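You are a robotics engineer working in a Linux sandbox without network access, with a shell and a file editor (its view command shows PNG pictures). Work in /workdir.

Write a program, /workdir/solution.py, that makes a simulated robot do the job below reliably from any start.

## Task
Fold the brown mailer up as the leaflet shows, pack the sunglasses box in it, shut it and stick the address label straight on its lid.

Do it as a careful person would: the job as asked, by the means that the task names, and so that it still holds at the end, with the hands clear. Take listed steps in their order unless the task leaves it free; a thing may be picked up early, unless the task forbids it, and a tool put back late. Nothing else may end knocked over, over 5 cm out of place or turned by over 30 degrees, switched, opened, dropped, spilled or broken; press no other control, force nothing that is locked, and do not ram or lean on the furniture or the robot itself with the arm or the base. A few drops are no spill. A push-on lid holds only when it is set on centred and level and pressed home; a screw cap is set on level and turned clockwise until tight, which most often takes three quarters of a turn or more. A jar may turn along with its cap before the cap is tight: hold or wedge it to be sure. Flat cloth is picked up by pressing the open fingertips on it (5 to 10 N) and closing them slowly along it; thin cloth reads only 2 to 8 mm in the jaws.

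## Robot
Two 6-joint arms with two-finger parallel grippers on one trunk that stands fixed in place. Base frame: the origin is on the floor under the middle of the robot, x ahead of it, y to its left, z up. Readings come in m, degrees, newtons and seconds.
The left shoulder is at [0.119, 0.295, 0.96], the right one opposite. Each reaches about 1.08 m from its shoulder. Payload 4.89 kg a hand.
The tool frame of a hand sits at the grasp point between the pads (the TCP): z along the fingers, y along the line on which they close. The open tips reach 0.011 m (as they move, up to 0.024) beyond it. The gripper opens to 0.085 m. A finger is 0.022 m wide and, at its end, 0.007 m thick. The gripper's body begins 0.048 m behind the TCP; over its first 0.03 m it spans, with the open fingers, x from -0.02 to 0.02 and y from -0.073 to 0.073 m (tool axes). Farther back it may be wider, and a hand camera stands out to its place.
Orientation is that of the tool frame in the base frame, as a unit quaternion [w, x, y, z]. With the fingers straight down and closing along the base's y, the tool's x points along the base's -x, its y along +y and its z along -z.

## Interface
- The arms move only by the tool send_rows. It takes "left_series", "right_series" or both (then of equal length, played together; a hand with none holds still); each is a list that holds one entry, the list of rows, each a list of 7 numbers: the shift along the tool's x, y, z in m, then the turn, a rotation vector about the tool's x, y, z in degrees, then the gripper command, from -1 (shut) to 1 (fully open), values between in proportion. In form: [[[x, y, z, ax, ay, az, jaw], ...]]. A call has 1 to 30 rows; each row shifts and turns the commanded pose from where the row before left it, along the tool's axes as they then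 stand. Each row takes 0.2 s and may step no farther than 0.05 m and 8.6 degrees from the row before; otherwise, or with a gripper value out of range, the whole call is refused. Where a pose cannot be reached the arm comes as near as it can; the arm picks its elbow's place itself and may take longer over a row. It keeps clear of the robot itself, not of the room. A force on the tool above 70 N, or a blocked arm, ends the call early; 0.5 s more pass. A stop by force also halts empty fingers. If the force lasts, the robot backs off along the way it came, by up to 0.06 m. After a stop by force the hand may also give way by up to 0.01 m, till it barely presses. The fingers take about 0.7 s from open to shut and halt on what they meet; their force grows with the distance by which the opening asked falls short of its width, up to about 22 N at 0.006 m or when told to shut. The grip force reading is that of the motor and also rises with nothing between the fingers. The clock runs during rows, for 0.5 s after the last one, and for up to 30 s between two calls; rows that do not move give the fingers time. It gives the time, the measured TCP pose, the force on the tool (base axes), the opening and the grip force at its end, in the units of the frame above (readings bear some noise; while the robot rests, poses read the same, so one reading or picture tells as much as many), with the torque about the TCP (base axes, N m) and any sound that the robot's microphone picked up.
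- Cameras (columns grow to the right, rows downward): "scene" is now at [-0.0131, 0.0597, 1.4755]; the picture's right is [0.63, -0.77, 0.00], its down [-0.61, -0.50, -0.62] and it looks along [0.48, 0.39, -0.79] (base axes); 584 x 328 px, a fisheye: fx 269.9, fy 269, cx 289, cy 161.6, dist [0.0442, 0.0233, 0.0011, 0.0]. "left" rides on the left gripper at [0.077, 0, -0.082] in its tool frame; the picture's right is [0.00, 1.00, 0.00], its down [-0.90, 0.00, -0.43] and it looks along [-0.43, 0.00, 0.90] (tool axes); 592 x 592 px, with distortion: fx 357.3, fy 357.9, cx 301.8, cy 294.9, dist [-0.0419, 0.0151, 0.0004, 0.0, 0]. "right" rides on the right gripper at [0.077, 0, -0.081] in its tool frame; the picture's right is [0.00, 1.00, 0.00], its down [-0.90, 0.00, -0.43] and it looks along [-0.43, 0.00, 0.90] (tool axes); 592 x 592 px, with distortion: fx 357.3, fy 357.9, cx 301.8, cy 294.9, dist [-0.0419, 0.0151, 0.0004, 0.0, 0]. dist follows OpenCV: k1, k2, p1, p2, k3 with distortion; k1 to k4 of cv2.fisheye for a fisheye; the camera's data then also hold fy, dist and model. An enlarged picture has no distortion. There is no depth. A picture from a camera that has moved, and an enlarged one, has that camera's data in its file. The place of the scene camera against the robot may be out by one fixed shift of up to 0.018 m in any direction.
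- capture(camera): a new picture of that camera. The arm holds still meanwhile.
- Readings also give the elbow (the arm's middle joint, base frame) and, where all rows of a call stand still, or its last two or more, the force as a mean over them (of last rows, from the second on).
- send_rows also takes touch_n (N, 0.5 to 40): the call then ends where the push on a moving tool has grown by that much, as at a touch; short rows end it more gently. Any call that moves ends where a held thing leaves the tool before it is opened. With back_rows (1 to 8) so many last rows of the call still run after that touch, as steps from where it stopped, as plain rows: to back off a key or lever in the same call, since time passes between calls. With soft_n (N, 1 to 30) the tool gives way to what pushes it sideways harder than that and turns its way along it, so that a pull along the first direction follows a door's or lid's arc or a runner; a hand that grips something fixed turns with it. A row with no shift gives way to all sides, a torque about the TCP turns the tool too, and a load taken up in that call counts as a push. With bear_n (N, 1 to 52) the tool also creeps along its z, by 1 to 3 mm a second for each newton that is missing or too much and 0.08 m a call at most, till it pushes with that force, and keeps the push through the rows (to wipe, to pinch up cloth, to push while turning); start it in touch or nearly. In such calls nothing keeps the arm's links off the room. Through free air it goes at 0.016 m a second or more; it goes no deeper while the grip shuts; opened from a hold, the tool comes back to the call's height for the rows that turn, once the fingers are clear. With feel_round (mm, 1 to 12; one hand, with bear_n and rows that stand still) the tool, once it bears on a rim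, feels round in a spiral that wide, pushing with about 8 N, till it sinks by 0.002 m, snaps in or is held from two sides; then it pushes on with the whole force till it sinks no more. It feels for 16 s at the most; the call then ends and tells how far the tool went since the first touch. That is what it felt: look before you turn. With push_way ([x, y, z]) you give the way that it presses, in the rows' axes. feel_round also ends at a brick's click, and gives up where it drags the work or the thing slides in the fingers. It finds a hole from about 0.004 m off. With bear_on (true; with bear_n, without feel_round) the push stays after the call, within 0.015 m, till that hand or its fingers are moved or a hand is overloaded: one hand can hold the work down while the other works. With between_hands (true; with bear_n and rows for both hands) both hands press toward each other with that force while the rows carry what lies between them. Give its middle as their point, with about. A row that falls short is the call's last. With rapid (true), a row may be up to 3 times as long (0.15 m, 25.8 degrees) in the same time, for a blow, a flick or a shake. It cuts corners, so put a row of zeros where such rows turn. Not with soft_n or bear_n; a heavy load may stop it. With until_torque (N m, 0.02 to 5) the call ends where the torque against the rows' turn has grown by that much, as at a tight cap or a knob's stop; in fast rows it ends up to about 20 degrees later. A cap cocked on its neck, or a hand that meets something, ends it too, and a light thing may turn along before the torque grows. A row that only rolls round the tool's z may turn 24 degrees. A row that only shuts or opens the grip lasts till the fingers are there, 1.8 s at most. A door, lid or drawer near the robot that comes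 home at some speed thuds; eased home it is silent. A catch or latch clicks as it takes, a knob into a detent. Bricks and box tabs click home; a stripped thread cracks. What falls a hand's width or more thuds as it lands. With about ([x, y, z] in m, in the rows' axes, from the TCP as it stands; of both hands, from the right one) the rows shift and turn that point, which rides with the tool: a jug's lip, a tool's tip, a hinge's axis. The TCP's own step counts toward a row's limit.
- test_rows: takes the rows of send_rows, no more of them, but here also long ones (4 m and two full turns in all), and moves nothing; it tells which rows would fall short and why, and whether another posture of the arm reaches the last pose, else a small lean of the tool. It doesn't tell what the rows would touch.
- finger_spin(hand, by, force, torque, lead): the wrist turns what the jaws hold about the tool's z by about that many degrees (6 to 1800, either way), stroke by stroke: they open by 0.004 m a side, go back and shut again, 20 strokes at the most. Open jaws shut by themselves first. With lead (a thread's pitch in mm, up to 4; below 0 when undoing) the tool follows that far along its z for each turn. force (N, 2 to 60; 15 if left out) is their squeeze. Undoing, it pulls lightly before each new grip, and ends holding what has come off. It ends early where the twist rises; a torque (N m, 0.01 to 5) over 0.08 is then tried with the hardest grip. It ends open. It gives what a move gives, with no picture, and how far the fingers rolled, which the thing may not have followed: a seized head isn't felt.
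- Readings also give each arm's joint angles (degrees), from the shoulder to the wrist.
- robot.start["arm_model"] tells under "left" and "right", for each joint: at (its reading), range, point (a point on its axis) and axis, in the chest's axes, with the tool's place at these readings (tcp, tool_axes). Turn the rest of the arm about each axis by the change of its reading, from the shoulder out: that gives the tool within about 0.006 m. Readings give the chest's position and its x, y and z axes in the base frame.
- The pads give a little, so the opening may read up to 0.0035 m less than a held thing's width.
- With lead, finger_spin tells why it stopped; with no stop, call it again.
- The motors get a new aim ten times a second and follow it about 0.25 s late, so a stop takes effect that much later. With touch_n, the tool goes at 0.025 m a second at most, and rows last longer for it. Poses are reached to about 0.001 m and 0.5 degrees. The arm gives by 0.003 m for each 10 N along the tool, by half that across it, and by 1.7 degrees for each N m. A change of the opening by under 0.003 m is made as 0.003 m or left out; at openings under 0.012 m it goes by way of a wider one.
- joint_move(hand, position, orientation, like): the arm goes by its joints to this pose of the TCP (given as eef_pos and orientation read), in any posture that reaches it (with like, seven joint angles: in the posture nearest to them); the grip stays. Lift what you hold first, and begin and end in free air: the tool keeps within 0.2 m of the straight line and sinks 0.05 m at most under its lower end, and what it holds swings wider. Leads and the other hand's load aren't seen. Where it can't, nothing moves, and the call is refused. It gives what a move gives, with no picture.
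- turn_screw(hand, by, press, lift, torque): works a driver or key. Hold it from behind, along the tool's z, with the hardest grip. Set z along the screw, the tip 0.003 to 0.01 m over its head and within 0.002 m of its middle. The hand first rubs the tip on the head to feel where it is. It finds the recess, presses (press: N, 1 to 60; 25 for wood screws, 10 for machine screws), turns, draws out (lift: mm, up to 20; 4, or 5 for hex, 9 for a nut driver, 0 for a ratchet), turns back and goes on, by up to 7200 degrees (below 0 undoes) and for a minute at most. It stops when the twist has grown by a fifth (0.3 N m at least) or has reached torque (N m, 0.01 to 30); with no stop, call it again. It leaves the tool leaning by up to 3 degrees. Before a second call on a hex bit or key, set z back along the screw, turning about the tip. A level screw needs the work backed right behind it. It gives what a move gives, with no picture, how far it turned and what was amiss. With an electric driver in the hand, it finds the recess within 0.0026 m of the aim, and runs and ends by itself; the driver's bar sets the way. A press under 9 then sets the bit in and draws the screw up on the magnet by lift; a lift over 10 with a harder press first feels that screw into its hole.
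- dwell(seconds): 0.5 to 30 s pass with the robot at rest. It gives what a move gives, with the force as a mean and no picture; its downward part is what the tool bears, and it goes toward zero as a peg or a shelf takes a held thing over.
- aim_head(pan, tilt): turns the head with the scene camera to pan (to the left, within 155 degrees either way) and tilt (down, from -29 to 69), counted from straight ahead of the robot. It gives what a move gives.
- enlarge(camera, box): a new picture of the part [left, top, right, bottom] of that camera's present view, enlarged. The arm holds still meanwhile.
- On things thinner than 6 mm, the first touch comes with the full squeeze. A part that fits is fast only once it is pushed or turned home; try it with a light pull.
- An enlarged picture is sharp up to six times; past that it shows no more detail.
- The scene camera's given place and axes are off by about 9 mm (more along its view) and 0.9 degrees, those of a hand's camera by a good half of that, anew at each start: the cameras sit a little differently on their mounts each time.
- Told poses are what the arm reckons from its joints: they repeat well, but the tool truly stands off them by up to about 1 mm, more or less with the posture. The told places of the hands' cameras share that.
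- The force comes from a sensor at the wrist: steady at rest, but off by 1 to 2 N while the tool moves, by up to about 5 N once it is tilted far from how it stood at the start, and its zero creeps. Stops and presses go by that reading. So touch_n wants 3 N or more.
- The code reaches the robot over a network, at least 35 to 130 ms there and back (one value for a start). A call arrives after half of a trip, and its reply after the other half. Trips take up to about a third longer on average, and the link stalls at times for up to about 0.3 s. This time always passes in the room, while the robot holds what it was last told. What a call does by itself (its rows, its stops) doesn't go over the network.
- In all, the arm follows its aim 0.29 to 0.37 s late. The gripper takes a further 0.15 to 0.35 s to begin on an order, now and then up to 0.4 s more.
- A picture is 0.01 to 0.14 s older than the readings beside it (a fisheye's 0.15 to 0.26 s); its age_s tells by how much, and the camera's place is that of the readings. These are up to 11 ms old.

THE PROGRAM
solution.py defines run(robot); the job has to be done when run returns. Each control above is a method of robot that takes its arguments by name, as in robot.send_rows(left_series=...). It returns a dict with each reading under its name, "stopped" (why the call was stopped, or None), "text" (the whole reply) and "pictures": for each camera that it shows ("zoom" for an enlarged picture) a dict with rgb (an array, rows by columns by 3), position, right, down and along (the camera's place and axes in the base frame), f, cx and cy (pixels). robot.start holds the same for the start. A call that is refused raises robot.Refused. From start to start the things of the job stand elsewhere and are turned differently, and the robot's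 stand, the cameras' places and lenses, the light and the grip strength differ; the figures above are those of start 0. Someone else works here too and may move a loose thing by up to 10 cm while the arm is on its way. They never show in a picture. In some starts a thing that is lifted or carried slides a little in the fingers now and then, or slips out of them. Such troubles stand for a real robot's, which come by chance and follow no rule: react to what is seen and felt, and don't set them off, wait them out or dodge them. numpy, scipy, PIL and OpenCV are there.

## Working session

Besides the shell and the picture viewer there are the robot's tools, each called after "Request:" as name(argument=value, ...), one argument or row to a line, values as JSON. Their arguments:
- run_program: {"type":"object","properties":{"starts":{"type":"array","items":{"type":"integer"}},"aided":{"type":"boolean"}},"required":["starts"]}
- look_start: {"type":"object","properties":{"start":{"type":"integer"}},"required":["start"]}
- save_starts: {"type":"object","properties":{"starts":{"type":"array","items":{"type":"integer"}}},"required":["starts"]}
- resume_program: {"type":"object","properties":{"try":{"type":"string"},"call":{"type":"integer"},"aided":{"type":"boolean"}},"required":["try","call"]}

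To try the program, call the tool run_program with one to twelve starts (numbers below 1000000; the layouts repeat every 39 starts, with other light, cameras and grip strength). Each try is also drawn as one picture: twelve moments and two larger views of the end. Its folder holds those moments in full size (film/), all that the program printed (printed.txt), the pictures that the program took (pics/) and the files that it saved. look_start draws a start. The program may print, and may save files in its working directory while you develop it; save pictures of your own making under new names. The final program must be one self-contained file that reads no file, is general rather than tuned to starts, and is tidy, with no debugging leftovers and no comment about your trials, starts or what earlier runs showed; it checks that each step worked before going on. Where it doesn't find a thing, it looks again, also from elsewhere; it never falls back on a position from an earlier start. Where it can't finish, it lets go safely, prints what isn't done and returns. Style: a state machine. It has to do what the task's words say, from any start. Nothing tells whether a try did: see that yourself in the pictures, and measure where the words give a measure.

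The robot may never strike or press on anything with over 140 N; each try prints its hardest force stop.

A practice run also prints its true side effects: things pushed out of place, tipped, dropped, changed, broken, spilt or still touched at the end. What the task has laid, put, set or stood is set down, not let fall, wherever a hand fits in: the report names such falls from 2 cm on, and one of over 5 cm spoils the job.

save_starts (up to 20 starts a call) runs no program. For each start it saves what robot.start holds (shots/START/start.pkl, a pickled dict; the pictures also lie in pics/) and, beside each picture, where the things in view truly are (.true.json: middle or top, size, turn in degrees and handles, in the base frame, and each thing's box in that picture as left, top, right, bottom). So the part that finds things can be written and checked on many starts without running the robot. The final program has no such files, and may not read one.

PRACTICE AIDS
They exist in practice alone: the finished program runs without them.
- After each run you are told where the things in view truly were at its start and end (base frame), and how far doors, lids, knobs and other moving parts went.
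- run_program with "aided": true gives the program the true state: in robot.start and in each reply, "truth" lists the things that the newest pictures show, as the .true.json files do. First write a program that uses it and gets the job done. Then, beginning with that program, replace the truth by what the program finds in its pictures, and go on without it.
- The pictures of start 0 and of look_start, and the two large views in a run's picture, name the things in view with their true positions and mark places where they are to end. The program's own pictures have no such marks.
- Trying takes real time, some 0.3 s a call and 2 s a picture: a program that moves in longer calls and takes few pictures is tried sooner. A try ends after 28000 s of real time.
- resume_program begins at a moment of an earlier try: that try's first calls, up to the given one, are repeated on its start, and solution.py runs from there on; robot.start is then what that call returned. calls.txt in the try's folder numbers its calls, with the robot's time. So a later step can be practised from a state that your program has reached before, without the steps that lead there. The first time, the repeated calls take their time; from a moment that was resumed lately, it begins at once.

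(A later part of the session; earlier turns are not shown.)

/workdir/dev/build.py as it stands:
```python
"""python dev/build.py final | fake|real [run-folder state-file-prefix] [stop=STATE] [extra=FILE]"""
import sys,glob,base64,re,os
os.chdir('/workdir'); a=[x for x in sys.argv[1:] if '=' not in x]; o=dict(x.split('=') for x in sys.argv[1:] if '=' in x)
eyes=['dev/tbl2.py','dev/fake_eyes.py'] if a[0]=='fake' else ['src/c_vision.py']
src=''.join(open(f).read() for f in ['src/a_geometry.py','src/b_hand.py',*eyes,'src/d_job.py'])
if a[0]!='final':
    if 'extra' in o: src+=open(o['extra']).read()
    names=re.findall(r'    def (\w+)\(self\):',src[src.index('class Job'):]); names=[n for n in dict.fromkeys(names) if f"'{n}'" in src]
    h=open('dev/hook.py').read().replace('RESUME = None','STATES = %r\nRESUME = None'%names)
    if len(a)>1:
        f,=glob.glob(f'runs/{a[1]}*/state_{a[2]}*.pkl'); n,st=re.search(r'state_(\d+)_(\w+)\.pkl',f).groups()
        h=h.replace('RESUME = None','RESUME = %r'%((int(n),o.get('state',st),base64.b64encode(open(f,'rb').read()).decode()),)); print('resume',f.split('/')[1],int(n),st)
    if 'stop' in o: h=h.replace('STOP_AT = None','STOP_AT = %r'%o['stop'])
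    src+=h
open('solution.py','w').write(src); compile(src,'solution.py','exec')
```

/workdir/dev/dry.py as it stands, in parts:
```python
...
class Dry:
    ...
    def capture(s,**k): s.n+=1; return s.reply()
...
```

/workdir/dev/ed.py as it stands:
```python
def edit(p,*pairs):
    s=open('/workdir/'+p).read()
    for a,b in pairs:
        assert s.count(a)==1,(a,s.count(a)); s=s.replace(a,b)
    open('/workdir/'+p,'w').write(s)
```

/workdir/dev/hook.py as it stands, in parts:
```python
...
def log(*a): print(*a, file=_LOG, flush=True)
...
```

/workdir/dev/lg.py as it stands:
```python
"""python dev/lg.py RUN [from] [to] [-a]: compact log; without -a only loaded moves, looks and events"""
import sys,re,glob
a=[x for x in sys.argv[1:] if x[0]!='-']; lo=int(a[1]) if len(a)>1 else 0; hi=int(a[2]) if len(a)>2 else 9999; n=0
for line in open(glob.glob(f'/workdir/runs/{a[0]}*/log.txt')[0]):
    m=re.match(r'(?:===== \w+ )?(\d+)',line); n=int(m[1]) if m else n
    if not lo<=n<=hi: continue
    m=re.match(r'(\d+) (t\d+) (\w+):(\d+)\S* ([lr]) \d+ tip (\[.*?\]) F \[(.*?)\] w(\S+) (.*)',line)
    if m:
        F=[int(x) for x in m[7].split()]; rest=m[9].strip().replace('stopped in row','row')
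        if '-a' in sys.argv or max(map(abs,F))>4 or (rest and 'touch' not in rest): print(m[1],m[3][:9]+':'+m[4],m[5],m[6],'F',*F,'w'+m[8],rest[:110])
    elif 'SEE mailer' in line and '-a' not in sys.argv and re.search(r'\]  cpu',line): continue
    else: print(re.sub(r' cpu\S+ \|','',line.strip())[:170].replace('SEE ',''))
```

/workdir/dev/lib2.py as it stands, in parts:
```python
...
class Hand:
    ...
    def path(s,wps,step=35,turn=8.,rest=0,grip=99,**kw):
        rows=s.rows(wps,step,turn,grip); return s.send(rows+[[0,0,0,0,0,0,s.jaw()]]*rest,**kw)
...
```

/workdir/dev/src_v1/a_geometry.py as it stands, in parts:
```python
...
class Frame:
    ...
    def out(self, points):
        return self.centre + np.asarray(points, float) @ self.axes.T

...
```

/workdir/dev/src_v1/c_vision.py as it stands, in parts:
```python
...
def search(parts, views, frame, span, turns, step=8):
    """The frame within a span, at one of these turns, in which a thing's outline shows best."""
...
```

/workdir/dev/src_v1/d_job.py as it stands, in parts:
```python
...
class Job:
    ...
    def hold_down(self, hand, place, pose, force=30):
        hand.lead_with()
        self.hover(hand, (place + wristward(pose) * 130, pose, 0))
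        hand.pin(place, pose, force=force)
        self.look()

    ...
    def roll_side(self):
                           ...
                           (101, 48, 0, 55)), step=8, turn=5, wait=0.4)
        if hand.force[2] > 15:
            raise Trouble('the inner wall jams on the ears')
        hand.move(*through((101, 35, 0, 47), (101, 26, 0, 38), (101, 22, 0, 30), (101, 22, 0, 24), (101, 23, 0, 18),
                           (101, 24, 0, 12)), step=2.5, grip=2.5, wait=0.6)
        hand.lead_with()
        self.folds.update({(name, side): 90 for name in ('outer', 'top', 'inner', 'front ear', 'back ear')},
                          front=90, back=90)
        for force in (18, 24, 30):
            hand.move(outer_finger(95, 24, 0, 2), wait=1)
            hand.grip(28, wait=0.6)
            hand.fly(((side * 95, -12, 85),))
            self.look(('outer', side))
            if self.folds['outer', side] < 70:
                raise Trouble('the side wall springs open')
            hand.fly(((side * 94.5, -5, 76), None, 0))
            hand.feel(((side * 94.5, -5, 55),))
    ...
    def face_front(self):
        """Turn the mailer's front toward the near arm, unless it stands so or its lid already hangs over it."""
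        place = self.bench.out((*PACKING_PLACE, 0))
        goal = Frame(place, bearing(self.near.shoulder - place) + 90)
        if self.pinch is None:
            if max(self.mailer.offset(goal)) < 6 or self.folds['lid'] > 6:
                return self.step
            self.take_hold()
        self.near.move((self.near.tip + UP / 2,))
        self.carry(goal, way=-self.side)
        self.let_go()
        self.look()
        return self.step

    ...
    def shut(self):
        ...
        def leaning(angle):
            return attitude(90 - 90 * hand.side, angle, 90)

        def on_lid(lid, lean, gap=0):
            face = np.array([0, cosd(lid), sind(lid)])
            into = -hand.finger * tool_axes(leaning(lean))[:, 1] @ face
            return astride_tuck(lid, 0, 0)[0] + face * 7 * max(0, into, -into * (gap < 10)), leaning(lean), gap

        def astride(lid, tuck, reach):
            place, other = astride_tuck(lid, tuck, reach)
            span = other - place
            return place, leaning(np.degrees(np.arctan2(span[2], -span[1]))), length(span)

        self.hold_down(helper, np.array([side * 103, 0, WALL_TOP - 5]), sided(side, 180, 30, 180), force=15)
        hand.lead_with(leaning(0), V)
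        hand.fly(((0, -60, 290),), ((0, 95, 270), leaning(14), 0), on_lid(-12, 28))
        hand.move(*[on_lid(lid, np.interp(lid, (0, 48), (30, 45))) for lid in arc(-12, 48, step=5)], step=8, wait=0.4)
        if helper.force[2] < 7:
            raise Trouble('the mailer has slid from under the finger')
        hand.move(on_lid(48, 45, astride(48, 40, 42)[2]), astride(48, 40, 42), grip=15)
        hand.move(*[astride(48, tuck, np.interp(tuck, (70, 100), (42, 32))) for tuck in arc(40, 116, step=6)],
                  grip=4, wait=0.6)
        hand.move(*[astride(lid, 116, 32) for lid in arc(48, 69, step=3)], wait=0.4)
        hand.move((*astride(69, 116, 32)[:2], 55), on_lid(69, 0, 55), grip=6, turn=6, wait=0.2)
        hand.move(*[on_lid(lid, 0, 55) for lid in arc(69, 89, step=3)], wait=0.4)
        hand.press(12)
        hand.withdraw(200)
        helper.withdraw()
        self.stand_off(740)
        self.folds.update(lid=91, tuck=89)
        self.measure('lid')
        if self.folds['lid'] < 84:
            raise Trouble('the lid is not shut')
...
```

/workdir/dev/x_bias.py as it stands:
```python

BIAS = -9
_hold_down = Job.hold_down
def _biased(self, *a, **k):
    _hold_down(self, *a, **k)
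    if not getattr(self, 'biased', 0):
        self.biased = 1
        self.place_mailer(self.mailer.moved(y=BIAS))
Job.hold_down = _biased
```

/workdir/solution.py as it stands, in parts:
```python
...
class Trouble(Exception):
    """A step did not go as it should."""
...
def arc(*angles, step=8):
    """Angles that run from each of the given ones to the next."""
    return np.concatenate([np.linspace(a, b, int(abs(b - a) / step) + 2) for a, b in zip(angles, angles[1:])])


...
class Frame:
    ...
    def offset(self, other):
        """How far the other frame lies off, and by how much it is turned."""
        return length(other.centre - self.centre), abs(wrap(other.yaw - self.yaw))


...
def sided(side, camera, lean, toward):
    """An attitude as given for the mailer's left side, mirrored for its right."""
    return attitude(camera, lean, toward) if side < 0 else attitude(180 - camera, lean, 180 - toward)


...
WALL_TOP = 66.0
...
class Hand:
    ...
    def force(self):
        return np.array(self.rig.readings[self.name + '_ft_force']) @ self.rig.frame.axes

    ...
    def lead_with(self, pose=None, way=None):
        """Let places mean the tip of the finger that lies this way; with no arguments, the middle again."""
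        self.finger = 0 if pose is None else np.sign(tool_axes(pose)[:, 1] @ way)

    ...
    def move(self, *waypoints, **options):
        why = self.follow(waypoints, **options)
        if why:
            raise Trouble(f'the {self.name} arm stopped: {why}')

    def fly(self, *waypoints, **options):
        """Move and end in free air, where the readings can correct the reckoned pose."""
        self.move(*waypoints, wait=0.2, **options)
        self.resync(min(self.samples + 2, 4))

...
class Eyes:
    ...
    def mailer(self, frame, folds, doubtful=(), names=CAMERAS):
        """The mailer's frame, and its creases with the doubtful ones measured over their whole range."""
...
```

```bash
cd /workdir && cat > /tmp/w2.py <<'E'
import re,glob
for f in sorted(glob.glob('runs/0[56]*/log.txt')):
    st={}; inr=False; out=[]
    for line in open(f):
        if line.startswith('====='):
            if inr and out: print(f.split('/')[1], ' | '.join(out))
            inr='roll_side' in line; out=[]
        if ' tip ' in line:
            for k,v in re.findall(r'(\w+)=(-?\d+)(?=\s|$)',line): st[k]=int(v)
            m=re.search(r'tip \[(\S+) (\S+) (\S+)\] F \[(\S+) (\S+) (\S+)\] w(\S+)',line)
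            if inr and m and int(m[6])>12 and float(m[7])<1 and int(m[3])>55:
                s='l' if int(m[1])<0 else 'r'
                out.append(f"{s} u{m[1]} z{m[3]} F{m[6]} ow{st.get(s+'ow')} wt{st.get(s+'wt')} iw{st.get(s+'iw')} {'CLICK' if 'click' in line else ''}")
E
python /tmp/w2.py | head -100; grep -h "click" runs/061_start200/log.txt | cut -c1-250
```

```text
050_start78 r u93 z66 F18 ow90 wt86 iw94 
050_start78 l u-93 z66 F17 ow90 wt86 iw93 
050_start81 l u-93 z68 F18 ow90 wt70 iw109  | l u-93 z66 F24 ow90 wt92 iw89 
050_start81 r u94 z66 F17 ow90 wt88 iw93 
050_start90 r u93 z66 F18 ow90 wt84 iw95 
050_start90 l u-93 z66 F18 ow90 wt84 iw95 
050_start95 r u92 z66 F17 ow90 wt84 iw95 
050_start95 l u-93 z66 F18 ow90 wt86 iw93 
054_start109 l u-93 z67 F18 ow90 wt82 iw97 
054_start109 r u93 z67 F19 ow90 wt87 iw93 
054_start114 r u94 z67 F18 ow90 wt86 iw94 
054_start114 l u-93 z67 F17 ow90 wt86 iw94 
054_start82 l u-93 z66 F17 ow90 wt89 iw90 
054_start82 r u93 z66 F19 ow90 wt88 iw92 
054_start87 r u93 z67 F18 ow90 wt86 iw94 
054_start87 l u-94 z67 F19 ow90 wt87 iw93 
054_start91 r u93 z66 F17 ow90 wt86 iw94 
054_start91 l u-93 z67 F17 ow90 wt86 iw94 
054_start97 l u-94 z66 F19 ow90 wt87 iw92 
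054_start97 r u93 z66 F17 ow90 wt87 iw92 
057_start118 r u93 z66 F17 ow90 wt84 iw95 
057_start118 l u-93 z66 F17 ow90 wt87 iw92 
057_start124 r u93 z67 F18 ow90 wt84 iw95 
057_start124 l u-93 z67 F17 ow90 wt85 iw94 
057_start127 l u-92 z66 F19 ow90 wt86 iw94 
057_start127 r u94 z66 F17 ow90 wt87 iw93 
057_start131 r u93 z63 F18 ow90 wt85 iw94 
057_start131 l u-93 z63 F17 ow90 wt85 iw94 
057_start140 l u-93 z67 F18 ow90 wt81 iw98 
057_start140 r u93 z67 F17 ow90 wt83 iw96 
057_start152 r u94 z66 F18 ow90 wt86 iw94 
057_start152 l u-93 z66 F18 ow90 wt86 iw93 
060_start162 r u93 z67 F17 ow90 wt87 iw92 
060_start162 l u-93 z67 F18 ow90 wt87 iw93 
060_start171 l u-93 z66 F18 ow90 wt88 iw92 
060_start171 r u93 z66 F18 ow90 wt88 iw91 
060_start177 r u93 z67 F17 ow90 wt84 iw96 
060_start177 l u-93 z67 F18 ow90 wt85 iw95 
060_start180 r u93 z66 F18 ow90 wt84 iw95 
060_start180 l u-93 z67 F18 ow90 wt85 iw94 
060_start183 r u93 z67 F17 ow90 wt86 iw94 
060_start183 l u-93 z67 F19 ow90 wt87 iw92 
060_start184 l u-92 z66 F19 ow90 wt85 iw95 
060_start184 r u93 z66 F17 ow90 wt88 iw92 
060_start188 r u94 z67 F19 ow90 wt85 iw94 
060_start188 l u-93 z67 F19 ow90 wt86 iw93 
060_start189 r u93 z66 F17 ow90 wt86 iw93 
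060_start189 l u-93 z66 F18 ow90 wt86 iw94 
061_start200 r u93 z64 F17 ow90 wt84 iw95 
061_start200 l u-93 z64 F17 ow90 wt85 iw94 
061_start211 r u93 z67 F18 ow90 wt86 iw94 
061_start211 l u-94 z67 F18 ow90 wt85 iw94 
061_start215 r u93 z66 F18 ow90 wt84 iw95 
061_start215 l u-93 z68 F18 ow90 wt70 iw109  | l u-93 z66 F24 ow90 wt89 iw91 
061_start220 l u-93 z67 F18 ow90 wt87 iw93 
061_start220 r u93 z67 F19 ow90 wt86 iw94 
061_start221 r u94 z67 F18 ow90 wt84 iw95 
061_start221 l u-93 z67 F18 ow90 wt86 iw93 
061_start222 r u93 z66 F18 ow90 wt84 iw96 
061_start222 l u-93 z66 F17 ow90 wt86 iw94 
061_start225 l u-93 z67 F18 ow90 wt83 iw96 
061_start225 r u93 z66 F18 ow90 wt86 iw94 
061_start232 r u93 z66 F18 ow90 wt84 iw96 
061_start232 l u-93 z65 F18 ow90 wt85 iw94 
061_start233 r u93 z66 F17 ow90 wt86 iw94 
061_start233 l u-93 z66 F18 ow90 wt88 iw92 
064_start1001 r u93 z67 F16 ow90 wt85 iw95 
064_start1001 l u-94 z67 F18 ow90 wt85 iw95 
064_start10566 r u93 z67 F16 ow90 wt86 iw93 
064_start10566 l u-93 z67 F18 ow90 wt85 iw94 
064_start3120 r u93 z66 F18 ow90 wt85 iw95 
064_start3120 l u-93 z66 F17 ow90 wt86 iw93 
064_start9047 r u93 z66 F18 ow90 wt88 iw92 
064_start9047 l u-93 z66 F17 ow90 wt86 iw93 
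192 t364 roll_side:1503<work:995 r 6 tip [94 -5 65] F [-1 0 1] w0.0 stopped in row 6 touch heard: click, click PIN[-47 -57 25][5 2 16] bw=88 rwt=81 riw=99
260 t514 roll_side:1503<work:995 r 6 tip [-94 -5 65] F [1 -1 2] w0.0 stopped in row 6 touch heard: click, click PIN[49 -59 27][-3 0 14] lwt=82 liw=98
```

```bash
cd /workdir && python - <<'E'
import sys; sys.path.insert(0,'dev')
from ed import edit
edit('src/d_job.py',
("for force in (18, 24, 30):","for force in (25, 30, 35):"),
("""            if max(self.mailer.offset(goal)) < 6 or self.folds['lid'] > 6:
                return self.step
""","""            if max(self.mailer.offset(goal)) < 6 or self.folds['lid'] > 6:
                self.station = self.mailer
                return self.step
"""),
("""        self.hold_down(helper, np.array([side * 103, 0, WALL_TOP - 5]), sided(side, 180, 30, 180), force=15)
        hand.lead_with(leaning(0), V)
        hand.fly(((0, -60, 290),), ((0, 95, 270), leaning(14), 0), on_lid(-12, 28))
        hand.move(*[on_lid(lid, np.interp(lid, (0, 48), (30, 45))) for lid in arc(-12, 48, step=5)], step=8, wait=0.4)
        if helper.force[2] < 7:
            raise Trouble('the mailer has slid from under the finger')
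        hand.move(on_lid(48, 45, astride(48, 40, 42)[2]), astride(48, 40, 42), grip=15)
        hand.move(*[astride(48, tuck, np.interp(tuck, (70, 100), (42, 32))) for tuck in arc(40, 116, step=6)],
                  grip=4, wait=0.6)
        hand.move(*[astride(lid, 116, 32) for lid in arc(48, 69, step=3)], wait=0.4)
        hand.move((*astride(69, 116, 32)[:2], 55), on_lid(69, 0, 55), grip=6, turn=6, wait=0.2)
""","""        ajar, bend = (48, 124) if self.folds['lid'] < 35 else (54, 136)
        self.hold_down(helper, np.array([side * 103, 0, WALL_TOP - 5]), sided(side, 180, 30, 180), force=15)
        hand.lead_with(leaning(0), V)
        hand.fly(((0, -60, 290),), ((0, 95, 270), leaning(14), 0), on_lid(-12, 28))
        hand.move(*[on_lid(lid, np.interp(lid, (0, 48), (30, 45))) for lid in arc(-12, ajar, step=5)], step=8, wait=0.4)
        if helper.force[2] < 7:
            raise Trouble('the mailer has slid from under the finger')
        hand.move(on_lid(ajar, 45, astride(ajar, 40, 42)[2]), astride(ajar, 40, 42), grip=15)
        hand.move(*[astride(ajar, tuck, np.interp(tuck, (70, 100), (42, 32))) for tuck in arc(40, bend, step=6)],
                  grip=4, wait=0.6)
        hand.move(*[astride(lid, bend, 32) for lid in arc(ajar, 69, step=3)], wait=0.4)
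        hand.move(astride(69, 100, 32), on_lid(69, 0, 55), grip=6, turn=6, wait=0.2)
"""))
E
python dev/build.py real 064_start3120 357_shut extra=dev/x_bias.py stop=peel_label && tail -30 solution.py
```

```text
resume 064_start3120 357 shut
    real = getattr(Job, name)
    def method(self):
        P = self.rig.robot
        if sys._getframe(1).f_code.co_name in ('run', 'work'):
            with open('state_%03d_%s.pkl' % (P.n, name), 'wb') as f: _Save(f).dump(self)
            log('=====', name, P.n); print(P.n, name, end='; ')
            if name == STOP_AT: raise SystemExit
        try: return real(self)
        except Trouble as e: log('TROUBLE', name, e); print('TROUBLE', e); raise
    setattr(Job, name, method)
for _n in STATES: _state(_n)
_run = run
def run(robot):
    global FIRST_STATE
    P = Proxy(robot, RESUME[0] if RESUME else 0); init = Job.__init__
    def start(self, robot):
        if RESUME:
            class Load(pickle.Unpickler):
                def persistent_load(s, k): return {'robot': P, 'readings': P.start, 'big': None}.get(k, globals().get(k))
            try: init(self, robot)
            except Exception: pass
            self.__dict__.update(Load(io.BytesIO(base64.b64decode(RESUME[2]))).load().__dict__)
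        else: init(self, robot)
        P.job = self
    Job.__init__ = start
    if RESUME: FIRST_STATE = RESUME[1]
    try: _run(P)
    except SystemExit: pass
    except Exception: log(traceback.format_exc()); print(traceback.format_exc()[-400:])
    finally: Job.__init__ = init
```

Request:
resume_program(
  try="064_start3120",
  call=357,
  aided=true,
)

```text
start 3120: the program ran to its end; ended at 721 s after 24 calls; force stops 0; side effects: none; picture: runs/067_start3120/film.png
truly, at the start (base frame, m): brown mailer middle [0.581, 0.401, 0.741], turned -97.0 degrees; sunglasses box middle [0.827, 0.114, 0.758], turned -112.0 degrees; brown mailer inside top [0.585, 0.401, 0.743], turned -97.0 degrees; address label middle [0.967, 0.177, 0.815], turned -49.0 degrees; brow pad middle [0.389, 0.52, 0.754], turned -45.0 degrees; brown mailer front wall middle [0.492, 0.413, 0.741], turned to 0.0 degrees (shut 90.0, open 0.0); ear grip middle [0.438, 0.57, 0.764], turned -45.0 degrees; brown mailer left front ear middle [0.508, 0.533, 0.741], turned to -0.0 degrees (shut 90.0, open 0.0); brown mailer right front ear middle [0.478, 0.292, 0.741], turned to -0.0 degrees (shut 90.0, open 0.0); side shield middle [0.49, 0.622, 0.772], turned -45.0 degrees; brow pad middle [0.328, 0.581, 0.754], turned -45.0 degrees; ear grip middle [0.378, 0.631, 0.764], turned -45.0 degrees; brown mailer left outer wall middle [0.598, 0.53, 0.741], turned to -0.0 degrees (shut 90.0, open 0.0); left sport temple middle [0.543, 0.682, 0.816], turned -45.0 degrees; brown mailer right outer wall middle [0.565, 0.273, 0.741], turned to -0.0 degrees (shut 90.0, open 0.0); side shield middle [0.43, 0.683, 0.772], turned -45.0 degrees
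truly, at the end (base frame, m): brown mailer middle [0.643, 0.357, 0.741], turned -96.0 degrees; sunglasses box middle [0.649, 0.356, 0.761], turned 84.0 degrees; address label middle [0.967, 0.177, 0.815], turned -49.0 degrees; brown mailer lid middle [0.644, 0.357, 0.802], turned to 91.1 degrees (shut 90.0, open 0.0); brown mailer front wall middle [0.584, 0.363, 0.773], turned to 89.2 degrees (shut 90.0, open 0.0); brown mailer tuck flap middle [0.587, 0.363, 0.772], turned to 88.5 degrees (shut 90.0, open 0.0); brown mailer right wall top middle [0.634, 0.262, 0.805], turned to 84.6 degrees (shut 90.0, open 0.0); brown mailer left wall top middle [0.653, 0.452, 0.805], turned to 85.9 degrees (shut 90.0, open 0.0); brown mailer right lid wing middle [0.635, 0.271, 0.779], turned to 91.0 degrees (shut 90.0, open 0.0); brown mailer left lid wing middle [0.653, 0.443, 0.779], turned to 90.6 degrees (shut 90.0, open 0.0); brown mailer right front ear middle [0.601, 0.266, 0.772], turned to 89.6 degrees (shut 90.0, open 0.0); brown mailer right inner wall middle [0.634, 0.266, 0.774], turned to 94.7 degrees (shut 90.0, open 0.0); brown mailer left inner wall middle [0.653, 0.448, 0.774], turned to 93.4 degrees (shut 90.0, open 0.0); brown mailer right outer wall middle [0.633, 0.259, 0.773], turned to 89.6 degrees (shut 90.0, open 0.0); brown mailer left outer wall middle [0.654, 0.455, 0.773], turned to 89.6 degrees (shut 90.0, open 0.0); brown mailer back wall middle [0.702, 0.351, 0.773], turned to 91.2 degrees (shut 90.0, open 0.0)
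truly, parts that move: brown mailer front wall turns from 90 (shut) to 0 (open) degrees: 0 at the start, 0 to 90.2 on the way, 89.2 at the end; brown mailer left front ear turns from 90 (shut) to 0 (open) degrees: -0 at the start, -0 to 89.5 on the way, 89.5 at the end; brown mailer right front ear turns from 90 (shut) to 0 (open) degrees: -0 at the start, -0 to 90 on the way, 89.6 at the end; brown mailer left outer wall turns from 90 (shut) to 0 (open) degrees: -0 at the start, -0 to 89.6 on the way, 89.6 at the end; brown mailer right outer wall turns from 90 (shut) to 0 (open) degrees: -0 at the start, -0 to 90.2 on the way, 89.6 at the end; brown mailer tuck flap turns from 90 (shut) to 0 (open) degrees: 49.8 at the start, 49.7 to 111.5 on the way, 88.5 at the end; brown mailer left lid wing turns from 90 (shut) to 0 (open) degrees: 90.8 at the start, 90.6 to 90.8 on the way, 90.6 at the end; brown mailer right lid wing turns from 90 (shut) to 0 (open) degrees: 91 at the start, 91 to 91 on the way, 91 at the end
357 shut; 381 peel_label;
```

```bash
cd /workdir && python dev/lg.py 067_start3120 357 448 -a | cut -c1-200; sed -i 's/^BIAS = .*/BIAS = -17/' dev/x_bias.py && python dev/build.py real 064_start3120 357_shut extra=dev/x_bias.py stop=peel_label
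```

```text
===== shut 357
358 hover:1101 r [167 0 175] F -1 1 0 w0.0 M=[-446 161 1 -52] B=[-441 164 21 129] L=[-92 263 75 -4] tuck=50 fw=90 lwing=91 rwing=91 lid=-0 lwt=86 rwt=85 
361 mailer [-444 161 -52] err 0.7 1.7 0.1  lfe=90
362 hold_down:1117 r [140 -0 126] F 0 1 0 w0.0 bw=90
363 hold_down:1117 r [103 -0 60] F 0 1 1 w0.0 row 21 touch M=[-447 162 1 -52]
364 hold_down:1117 r [104 -0 60] F 0 0 14 w0.0 
366 mailer [-445 162 -52] err 1.0 1.7 0.3 
367 shut:1703 l [-0 84 146] F 0 0 2 w0.0 PIN[104 9 60][0 -1 14]
368 shut:1704 l [-0 -3 123] F -2 4 3 w0.0 PIN[104 9 60][0 -1 14] M=[-449 161 1 -51] B=[-443 164 21 130] lid=48 bw=91
369 shut:1707 l [-1 -4 122] F 1 2 2 w69.2 PIN[104 9 59][1 0 14]
370 shut:1708 l [-1 -6 125] F 1 -4 1 w31.9 row 19 (left hand): the held thing left the tool; the commanded pose is now the measured one PIN[104 9 59][1 -
371 shut:1708 l [-1 -3 121] F 0 -6 2 w31.9 PIN[104 9 59][1 -0 14] tuck=112 lid=51
372 shut:1710 l [-0 -20 96] F -1 -6 1 w32.5 PIN[104 9 59][1 -0 14] B=[-442 164 21 129] tuck=110 lid=70
373 shut:1711 l [-0 -18 94] F 0 0 0 w54.9 PIN[104 9 59][1 -0 15] tuck=102 fw=89
374 shut:1712 l [-1 -24 66] F 0 -1 2 w55.2 PIN[104 9 59][1 -0 14] B=[-443 165 21 129] tuck=91 lid=88
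375 shut:1713 l [-0 -23 60] F 0 2 11 w56.3 PIN[104 9 59][0 0 14] tuck=88 lid=91
376 shut:1714 l [-1 -25 195] F 0 0 -1 w54.9 PIN[104 9 59][1 -0 14] bw=91
377 shut:1715 r [150 9 141] F 0 0 -1 w0.0 
378 stand_off:1126 r [433 -272 473] F 0 0 -2 w85.1 
381 mailer [-446 161 -51] err 1.9 1.2 -0.1 
===== peel_label 381
resume 064_start3120 357 shut
```

Request:
resume_program(
  try="064_start3120",
  call=357,
  aided=true,
)

```text
start 3120: the program ran to its end; ended at 780 s after 57 calls; force stops 0; side effects: none; picture: runs/068_start3120/film.png
truly, at the start (base frame, m): brown mailer middle [0.581, 0.401, 0.741], turned -97.0 degrees; sunglasses box middle [0.827, 0.114, 0.758], turned -112.0 degrees; brown mailer inside top [0.585, 0.401, 0.743], turned -97.0 degrees; address label middle [0.967, 0.177, 0.815], turned -49.0 degrees; brow pad middle [0.389, 0.52, 0.754], turned -45.0 degrees; brown mailer front wall middle [0.492, 0.413, 0.741], turned to 0.0 degrees (shut 90.0, open 0.0); ear grip middle [0.438, 0.57, 0.764], turned -45.0 degrees; brown mailer left front ear middle [0.508, 0.533, 0.741], turned to -0.0 degrees (shut 90.0, open 0.0); brown mailer right front ear middle [0.478, 0.292, 0.741], turned to -0.0 degrees (shut 90.0, open 0.0); side shield middle [0.49, 0.622, 0.772], turned -45.0 degrees; brow pad middle [0.328, 0.581, 0.754], turned -45.0 degrees; ear grip middle [0.378, 0.631, 0.764], turned -45.0 degrees; brown mailer left outer wall middle [0.598, 0.53, 0.741], turned to -0.0 degrees (shut 90.0, open 0.0); left sport temple middle [0.543, 0.682, 0.816], turned -45.0 degrees; brown mailer right outer wall middle [0.565, 0.273, 0.741], turned to -0.0 degrees (shut 90.0, open 0.0); side shield middle [0.43, 0.683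, 0.772], turned -45.0 degrees
truly, at the end (base frame, m): brown mailer middle [0.654, 0.357, 0.741], turned -101.0 degrees; sunglasses box middle [0.66, 0.355, 0.761], turned 80.0 degrees; address label middle [0.967, 0.177, 0.815], turned -49.0 degrees; brown mailer lid middle [0.655, 0.357, 0.802], turned to 91.5 degrees (shut 90.0, open 0.0); brown mailer front wall middle [0.596, 0.368, 0.773], turned to 89.6 degrees (shut 90.0, open 0.0); brown mailer tuck flap middle [0.599, 0.367, 0.772], turned to 88.1 degrees (shut 90.0, open 0.0); brown mailer right wall top middle [0.636, 0.263, 0.805], turned to 84.7 degrees (shut 90.0, open 0.0); brown mailer left wall top middle [0.672, 0.45, 0.805], turned to 85.9 degrees (shut 90.0, open 0.0); brown mailer right lid wing middle [0.639, 0.271, 0.779], turned to 91.0 degrees (shut 90.0, open 0.0); brown mailer right front ear middle [0.604, 0.27, 0.772], turned to 89.5 degrees (shut 90.0, open 0.0); brown mailer left lid wing middle [0.672, 0.442, 0.779], turned to 90.6 degrees (shut 90.0, open 0.0); brown mailer right inner wall middle [0.637, 0.267, 0.774], turned to 94.6 degrees (shut 90.0, open 0.0); brown mailer right outer wall middle [0.636, 0.26, 0.773], turned to 89.6 degrees (shut 90.0, open 0.0); brown mailer left inner wall middle [0.672, 0.446, 0.774], turned to 93.4 degrees (shut 90.0, open 0.0); brown mailer back wall middle [0.712, 0.346, 0.773], turned to 90.8 degrees (shut 90.0, open 0.0); brown mailer left outer wall middle [0.673, 0.453, 0.773], turned to 89.6 degrees (shut 90.0, open 0.0)
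truly, parts that move: brown mailer front wall turns from 90 (shut) to 0 (open) degrees: 0 at the start, 0 to 90.9 on the way, 89.6 at the end; brown mailer left front ear turns from 90 (shut) to 0 (open) degrees: -0 at the start, -0 to 89.5 on the way, 89.5 at the end; brown mailer right front ear turns from 90 (shut) to 0 (open) degrees: -0 at the start, -0 to 90 on the way, 89.5 at the end; brown mailer left outer wall turns from 90 (shut) to 0 (open) degrees: -0 at the start, -0 to 89.6 on the way, 89.6 at the end; brown mailer right outer wall turns from 90 (shut) to 0 (open) degrees: -0 at the start, -0 to 90.3 on the way, 89.6 at the end; brown mailer tuck flap turns from 90 (shut) to 0 (open) degrees: 49.8 at the start, 41.4 to 112.4 on the way, 88.1 at the end; brown mailer left lid wing turns from 90 (shut) to 0 (open) degrees: 90.8 at the start, 90.6 to 90.8 on the way, 90.6 at the end; brown mailer right lid wing turns from 90 (shut) to 0 (open) degrees: 91 at the start, 91 to 91 on the way, 91 at the end
357 shut; TROUBLE the lid is not shut
shut: the lid is not shut
381 recover; 388 face_front; 388 square_wings; 391 shut; 414 peel_label;
```

```bash
cd /workdir && python dev/lg.py 068_start3120 357 448 -a | cut -c1-200
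```

```text
===== shut 357
358 hover:1101 r [167 -0 175] F -1 1 -1 w0.0 M=[-446 161 1 -52] B=[-441 164 21 129] L=[-92 263 75 -4] tuck=50 fw=90 lwing=91 rwing=91 lid=-0 lwt=86 rwt=85 
361 mailer [-444 161 -52] err 0.8 1.6 0.1  lfe=90
362 hold_down:1117 r [140 -0 126] F 0 1 -1 w0.0 bw=90
363 hold_down:1117 r [103 -1 61] F 0 1 1 w0.0 row 21 touch M=[-447 162 1 -52]
364 hold_down:1117 r [103 -0 60] F 0 -2 16 w0.0 
366 mailer [-445 162 -52] err 1.1 1.5 0.2 
367 shut:1703 l [-1 84 146] F -1 1 2 w0.0 PIN[104 17 60][0 -2 14]
368 shut:1704 l [-0 -3 123] F -1 4 3 w0.0 PIN[104 17 59][0 -1 14] M=[-449 161 1 -50] B=[-443 164 21 130] lid=51 bw=91
369 shut:1707 l [-1 -4 122] F 0 2 2 w69.2 PIN[104 17 59][-0 -0 14]
370 shut:1708 l [-1 -6 124] F 0 -4 1 w31.9 row 19 (left hand): the held thing left the tool; the commanded pose is now the measured one PIN[104 17 59][0 
371 shut:1708 l [-1 -3 122] F -2 -6 2 w31.9 PIN[104 17 59][0 -1 14] tuck=95 lid=54 bw=89
372 shut:1710 l [-0 -20 95] F -2 -7 1 w31.9 PIN[104 17 59][0 0 14] M=[-447 162 1 -51] B=[-442 166 21 129] tuck=89 fw=91 lid=73
373 shut:1711 l [0 -19 95] F 1 -1 1 w54.9 PIN[104 17 59][0 0 14] tuck=53 lid=70 bw=91
374 shut:1712 l [-0 -24 68] F 0 0 6 w55.2 PIN[104 17 59][0 1 14] tuck=46 lid=86
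375 shut:1713 l [-0 -22 66] F 0 2 10 w56.8 PIN[104 17 59][0 1 14] tuck=41 lid=87
376 shut:1714 l [-0 -25 195] F 0 -1 -1 w54.9 PIN[104 17 59][0 -1 16] tuck=42 lid=51
377 shut:1715 r [151 17 140] F -1 0 -1 w0.0 
378 stand_off:1126 r [432 -265 472] F 1 0 -1 w85.1 
381 mailer [-446 161 -52] err 2.1 0.3 -0.5 lid49
TROUBLE shut the lid is not shut
===== recover 381
382 free_hand:1022 l [-0 -68 198] F 0 -1 0 w69.7 
383 free_hand:1023 l [-0 -68 210] F 1 0 -1 w69.7 
384 stand_off:1126 r [433 -282 474] F 1 0 -1 w85.1 
385 sight:1132 l [0 -89 447] F 0 -1 -1 w85.1 
388 mailer [-446 162 -51] err 0.9 0.4 -0.4 tuck40
===== face_front 388
===== square_wings 388
391 mailer [-446 162 -51] err 0.7 0.6 -0.4 
===== shut 391
392 hover:1101 r [167 -2 173] F -1 0 0 w0.0 
395 mailer [-447 162 -51] err 0.6 0.2 -0.3 
396 hold_down:1117 r [140 -0 127] F -1 1 -1 w0.0 
397 hold_down:1117 r [104 0 61] F 0 1 0 w0.0 row 22 touch
398 hold_down:1117 r [104 0 61] F 0 -2 15 w0.0 M=[-448 163 1 -51]
400 mailer [-447 163 -51] err 0.5 0.4 -0.4 
401 shut:1703 l [1 85 147] F 0 1 0 w0.0 PIN[105 -0 60][-0 -0 15]
402 shut:1704 l [1 -8 117] F 0 2 2 w0.0 PIN[105 0 60][-0 -0 15]
403 shut:1707 l [1 -8 116] F 0 0 -1 w68.3 PIN[105 0 60][0 -0 15] tuck=43 lid=52
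404 shut:1708 l [0 -9 117] F -3 -8 1 w26.3 PIN[105 1 60][-0 0 14] M=[-440 169 1 -56] B=[-435 171 21 125] tuck=112 lid=60 bw=87
405 shut:1710 l [-0 -20 98] F -3 -8 0 w25.5 PIN[105 1 60][-0 2 14] B=[-435 172 21 125] lid=73
406 shut:1711 l [1 -19 97] F 0 0 -1 w55.7 PIN[105 1 60][0 2 14] B=[-435 172 21 124] tuck=100 fw=90 lid=74 bw=89
407 shut:1712 l [1 -25 68] F 1 -1 1 w55.7 PIN[105 1 60][0 2 14] tuck=91 lid=88 bw=90
408 shut:1713 l [1 -23 59] F 0 2 10 w57.1 PIN[105 1 60][0 2 14] tuck=88 lid=92 bw=91
409 shut:1714 l [0 -25 195] F 0 -1 -1 w55.7 PIN[105 1 60][0 1 14]
410 shut:1715 r [151 -0 140] F -1 1 -1 w0.0 B=[-435 172 21 125]
411 stand_off:1126 r [433 -283 471] F 1 0 -1 w85.1 
414 mailer [-438 168 -56] err 2.0 1.1 -0.0 
===== peel_label 414
```

```bash
cd /workdir && awk 'NR>=345 && NR<=385' runs/063_start3120/calls.txt | cut -c1-170; echo; awk 'NR>=135 && NR<=156' runs/063_start1001/calls.txt | cut -c1-170; sed -n 1,75p dev/hook.py
```

```text
345 653.9 s enlarge
346 653.9 s enlarge
347 654.0 s enlarge
348 654.3 s enlarge
349 654.4 s enlarge
350 654.5 s enlarge
351 654.6 s enlarge
352 654.7 s enlarge
353 654.8 s enlarge
354 659.1 s send_rows
355 659.2 s enlarge
356 659.3 s enlarge
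357 659.4 s enlarge
358 660.8 s send_rows
359 665.8 s send_rows
360 668.0 s send_rows
361 668.1 s enlarge
362 668.2 s enlarge
363 675.6 s send_rows
364 677.5 s send_rows
365 681.5 s send_rows
366 684.8 s send_rows
367 688.9 s send_rows
368 691.8 s send_rows
369 694.9 s send_rows
370 697.5 s send_rows
371 699.8 s send_rows
372 701.7 s send_rows
373 703.6 s send_rows
374 707.2 s send_rows
375 707.3 s enlarge
376 707.4 s enlarge
377 707.4 s enlarge
378 709.8 s send_rows
379 711.0 s send_rows
380 712.3 s send_rows
381 716.2 s send_rows
382 716.2 s enlarge
383 716.3 s enlarge
384 716.4 s enlarge
385 716.9 s enlarge

135 244.8 s send_rows
136 244.8 s enlarge
137 244.9 s enlarge
138 245.0 s enlarge
139 248.6 s send_rows
140 250.9 s send_rows
141 252.3 s send_rows
142 257.8 s send_rows
143 260.1 s send_rows
144 260.1 s enlarge
145 260.2 s enlarge
146 263.6 s send_rows
147 263.7 s enlarge
148 263.7 s enlarge
149 265.5 s send_rows
150 270.6 s send_rows
151 273.1 s send_rows
152 275.2 s send_rows
153 276.1 s send_rows
154 277.7 s send_rows
155 280.2 s send_rows
156 281.8 s send_rows


# ======================================================= dev hook (never in the final file)
import sys, io, pickle, base64, traceback, time as _time
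RESUME = None
STOP_AT = None
_LOG = open('log.txt', 'w')
def log(*a): print(*a, file=_LOG, flush=True)
_SHORT = {'front wall':'fw','back wall':'bw','lid':'lid','tuck flap':'tuck'}
for _n in ('left', 'right'):
    for _a, _b in (('front ear','fe'),('back ear','be'),('outer wall','ow'),('wall top','wt'),('inner wall','iw'),('lid wing','wing')): _SHORT[_n+' '+_a] = _n[0]+_b
def _f(v): return '[' + ' '.join('%.0f' % x for x in v) + ']'
class Proxy:
    def __init__(s, robot, n=0):
        s.robot, s.n, s.start, s.Refused = robot, n, robot.start, robot.Refused
        s.truth, s.said, s.shots, s.looks, s.job = {}, {}, [], [], None
        s.keep(robot.start); s.moved = robot.start
    def keep(s, r):
        for t in r.get('truth', []): s.truth[t['name']] = dict(t, call=s.n)
    def news(s):
        out = []; B = s.job.bench if s.job and s.job.bench else Frame((0, 0), 0)
        for n, t in s.truth.items():
            k = {'brown mailer':'M','sunglasses box':'B','address label':'L'}.get(n)
            if k: v = _f([*B.into(np.array(t['centre'])*1000), wrap(t['yaw']-B.yaw)])
            elif n.startswith('brown mailer ') and 'now' in t: k, v = _SHORT.get(n[13:], n), '%.0f' % t['now']
            else: continue
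            if s.said.get(k, '0') != v: out.append(k+'='+v); s.said[k] = v
        return ' '.join(out)
    def __getattr__(s, name):
        def call(**kw):
            r = getattr(s.robot, name)(**kw); s.n += 1; s.keep(r); s.last = r
            if 'left_eef_pos' in r: s.moved = r
            if name in ('capture', 'enlarge'):
                s.shots.append(dict(call=s.n, camera=kw['camera'], zoom=name == 'enlarge', box=kw.get('box'), readings={k: v for k, v in s.moved.items() if k not in ('pictures', 'truth', 'text', 'arm_model')}))
            return r
        return call
def _where():
    f = sys._getframe(2); out = []
    while f:
        if isinstance(f.f_locals.get('self'), Job) and '<' not in f.f_code.co_name: out.append('%s:%d' % (f.f_code.co_name, f.f_lineno))
        f = f.f_back
    return '<'.join([o for o in out if not o.startswith('method')][:2])
_play = Hand.play
def _logged_play(self, aims, **options):
    why = _play(self, aims, **options); P = self.rig.robot; r = self.rig.readings
    heard = re.findall(r'heard: .*', r['text'])
    log(P.n, 't%.0f' % r['time'], _where(), self.name[0], len(aims), 'tip', _f(self.tip), 'F', _f(self.force), 'w%.1f' % self.width, (re.sub(r'\(\w+ hand\): the force on the tool changed by as much.*', 'touch', why) if why and why != 'out of reach' else r['text'][:500].replace('\n', ' ') if why else '')[:500], *heard, *['PIN%s%s' % (_f(h.tip), _f(h.force)) for h in self.rig.hands if h is not self and h.pinning], P.news())
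    return why
Hand.play = _logged_play
def _plain(x):
    if isinstance(x, Frame): return ('frame', tuple(x.centre[:2]), x.yaw)
    if isinstance(x, Hand): return x.name
    if isinstance(x, dict): return dict(x)
    if isinstance(x, (tuple, list)): return [_plain(y) for y in x]
    return x if isinstance(x, (int, float, str, np.ndarray, np.floating, bool)) else None
def _watch(name):
    real = getattr(Eyes, name)
    def method(self, *a, **k):
        P = self.rig.robot; t0 = _time.process_time(); out = real(self, *a, **k); J = P.job
        P.looks.append(dict(kind=name, where=_where(), args=_plain(a), out=_plain(out), shots=P.shots, truth=dict(P.truth), call=P.n, mailer=_plain(J.mailer), folds=dict(J.folds), bench=_plain(J.bench), box=_plain(J.box), feeder=_plain(J.feeder))); P.shots = []
        B = J.bench or Frame((0, 0), 0); F = out[0] if isinstance(out, tuple) else out; txt = ''
        if isinstance(F, Frame):
            txt = _f([*B.into(F.centre)[:2], wrap(F.yaw-B.yaw)])
            t = P.truth.get({'mailer':'brown mailer','calibrate':'brown mailer','find_blank':'brown mailer','box':'sunglasses box','find_box':'sunglasses box','feeder':'address label','find_feeder':'address label'}.get(name))
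            if t: txt += ' err %.1f %.1f %.1f' % (*Frame(np.array(t['centre'])*1000, t['yaw']).into(F.centre)[:2], wrap(F.yaw-t['yaw'], 180))
            if name == 'mailer': txt += ' ' + ' '.join('%s%.0f' % (k if isinstance(k, str) else 'lr'[k[1] > 0]+'-'+k[0].replace(' ', ''), v) for k, v in out[1].items() if abs(v-a[1].get(k, 0)) > 1.5)
        else: txt = str(out)[:100]
        log(P.n, 'SEE', name, txt, 'cpu%.1f' % (_time.process_time()-t0), '|', P.news())
        with open('looks.pkl', 'wb') as f: pickle.dump(P.looks, f)
        return out
    setattr(Eyes, name, method)
for _n in ('find_blank', 'calibrate', 'bench', 'find_box', 'find_feeder', 'mailer', 'box', 'feeder', 'posed', 'shows'):
    if hasattr(Eyes, _n): _watch(_n)
def _args(name):
    real = getattr(Job, name)
```

```bash
cd /workdir && cat > dev/probe.py <<'E'
import numpy as np
from scipy.spatial.transform import Rotation
def run(robot):
    T = {}
    for r in (robot.start, robot.capture(camera='scene'), robot.capture(camera='left'), robot.capture(camera='right')):
        for t in r.get('truth', []): T[t['name']] = t
    m = T['brown mailer']; R = Rotation.from_euler('z', m['yaw'], degrees=True).as_matrix(); c = np.array(m['centre'])
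    out = ['mailer %s %s' % (c, m['yaw']), ' '.join('%s=%.0f' % (k[13:], t['now']) for k, t in T.items() if 'now' in t)]
    s = robot.start
    for h in ('left', 'right'):
        w, x, y, z = s[h + '_orientation']; A = R.T @ Rotation.from_quat([x, y, z, w]).as_matrix()
        gap = s[h + '_gripper_width'] * 1000; p = (np.array(s[h + '_eef_pos']) - c) @ R * 1000 + A[:, 2] * (np.sqrt(57.2 ** 2 - (gap / 2 - 5.5) ** 2) - 32.6)
        out.append('%s tips %s %s gap %.1f F %s' % (h, (p + A[:, 1] * gap / 2).round(1), (p - A[:, 1] * gap / 2).round(1), gap, (np.array(s[h + '_ft_force']) @ R).round(0)))
    print('\n'.join(out)); print(s['text'][:300])
E
cp dev/probe.py solution.py
```

```text
(no output)
```

Request:
resume_program(
  try="063_start3120",
  call=366,
  aided=true,
)

```text
start 3120: the program ran to its end; ended at 685 s after 3 calls; force stops 0; side effects: po mailer lid is still touched; po mailer flap is still touched; picture: runs/069_start3120/film.png
truly, at the start (base frame, m): brown mailer middle [0.581, 0.401, 0.741], turned -97.0 degrees; sunglasses box middle [0.827, 0.114, 0.758], turned -112.0 degrees; brown mailer inside top [0.585, 0.401, 0.743], turned -97.0 degrees; address label middle [0.967, 0.177, 0.815], turned -49.0 degrees; brow pad middle [0.389, 0.52, 0.754], turned -45.0 degrees; brown mailer front wall middle [0.492, 0.413, 0.741], turned to 0.0 degrees (shut 90.0, open 0.0); ear grip middle [0.438, 0.57, 0.764], turned -45.0 degrees; brown mailer left front ear middle [0.508, 0.533, 0.741], turned to -0.0 degrees (shut 90.0, open 0.0); brown mailer right front ear middle [0.478, 0.292, 0.741], turned to -0.0 degrees (shut 90.0, open 0.0); side shield middle [0.49, 0.622, 0.772], turned -45.0 degrees; brow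 pad middle [0.328, 0.581, 0.754], turned -45.0 degrees; ear grip middle [0.378, 0.631, 0.764], turned -45.0 degrees; brown mailer left outer wall middle [0.598, 0.53, 0.741], turned to -0.0 degrees (shut 90.0, open 0.0); left sport temple middle [0.543, 0.682, 0.816], turned -45.0 degrees; brown mailer right outer wall middle [0.565, 0.273, 0.741], turned to -0.0 degrees (shut 90.0, open 0.0); side shield middle [0.43, 0.683, 0.772], turned -45.0 degrees
truly, at the end (base frame, m): brown mailer middle [0.641, 0.359, 0.741], turned -94.0 degrees; sunglasses box middle [0.647, 0.356, 0.761], turned 87.0 degrees; brown mailer inside top [0.644, 0.358, 0.743], turned -94.0 degrees; address label middle [0.967, 0.177, 0.815], turned -49.0 degrees; brown mailer tuck flap middle [0.592, 0.362, 0.886], turned to 51.4 degrees (shut 90.0, open 0.0); brown mailer right wall top middle [0.634, 0.264, 0.805], turned to 82.8 degrees (shut 90.0, open 0.0); brown mailer right outer wall middle [0.634, 0.26, 0.773], turned to 89.6 degrees (shut 90.0, open 0.0); brown mailer right lid wing middle [0.636, 0.272, 0.831], turned to 91.4 degrees (shut 90.0, open 0.0); brown mailer lid middle [0.659, 0.357, 0.847], turned to 41.7 degrees (shut 90.0, open 0.0); brown mailer left lid wing middle [0.647, 0.445, 0.831], turned to 90.3 degrees (shut 90.0, open 0.0); brown mailer front wall middle [0.582, 0.363, 0.773], turned to 90.4 degrees (shut 90.0, open 0.0); brown mailer left wall top middle [0.647, 0.454, 0.805], turned to 85.9 degrees (shut 90.0, open 0.0); brown mailer back wall middle [0.699, 0.355, 0.773], turned to 91.2 degrees (shut 90.0, open 0.0); brown mailer left inner wall middle [0.647, 0.45, 0.774], turned to 93.5 degrees (shut 90.0, open 0.0); brown mailer left outer wall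 middle [0.647, 0.457, 0.773], turned to 89.6 degrees (shut 90.0, open 0.0); ear grip middle [0.438, 0.57, 0.764], turned -45.0 degrees
truly, parts that move: brown mailer front wall turns from 90 (shut) to 0 (open) degrees: 0 at the start, -1.1 to 134.5 on the way, 90.4 at the end; brown mailer left front ear turns from 90 (shut) to 0 (open) degrees: -0 at the start, -0.6 to 158.9 on the way, 89.5 at the end; brown mailer right front ear turns from 90 (shut) to 0 (open) degrees: -0 at the start, -0.6 to 161.2 on the way, 89.8 at the end; brown mailer left outer wall turns from 90 (shut) to 0 (open) degrees: -0 at the start, -0 to 90.4 on the way, 89.6 at the end; brown mailer right outer wall turns from 90 (shut) to 0 (open) degrees: -0 at the start, -0.1 to 90.5 on the way, 89.6 at the end; brown mailer back wall turns from 90 (shut) to 0 (open) degrees: -0 at the start, -0.6 to 160.5 on the way, 91.2 at the end; brown mailer left back ear turns from 90 (shut) to 0 (open) degrees: 0 at the start, -72.4 to 158.2 on the way, 89.5 at the end; brown mailer left wall top turns from 90 (shut) to 0 (open) degrees: 0 at the start, 0 to 98.9 on the way, 85.9 at the end
mailer [0.641 0.359 0.741] -94.0
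tuck flap=51 right wall top=83 right outer wall=90 right inner wall=96 right lid wing=91 right front ear=90 right back ear=90 lid=42 left lid wing=90 front wall=90 left wall top=86 back wall=91 left inner wall=94 left outer wall=90
left tips [  3.9   2.6 121.8] [  0.4 -62.9 143.8] gap 69.2 F [-0.  1.  2.]
right tips [109.5  -0.4  35.6] [109.5  -0.4  35.6] gap 0.0 F [-0.  1. -1.]
time: 684.8
left_eef_pos: [0.616, 0.3584, 0.8896]
left_orientation: [-0.119, 0.739, 0.654, -0.108]
left_ft_force: [0.6, 0.3, 2.3]
left_ft_torque: [-0.08, -0.03, 0.04]
left_gripper_width: 0.0692
left_finger_force: 0.2
left_joint angles: [-5.8, 25.9, 0.0, 93.5, 101.2, 93.9, -102.2]
left_elbow: [0.2449
```

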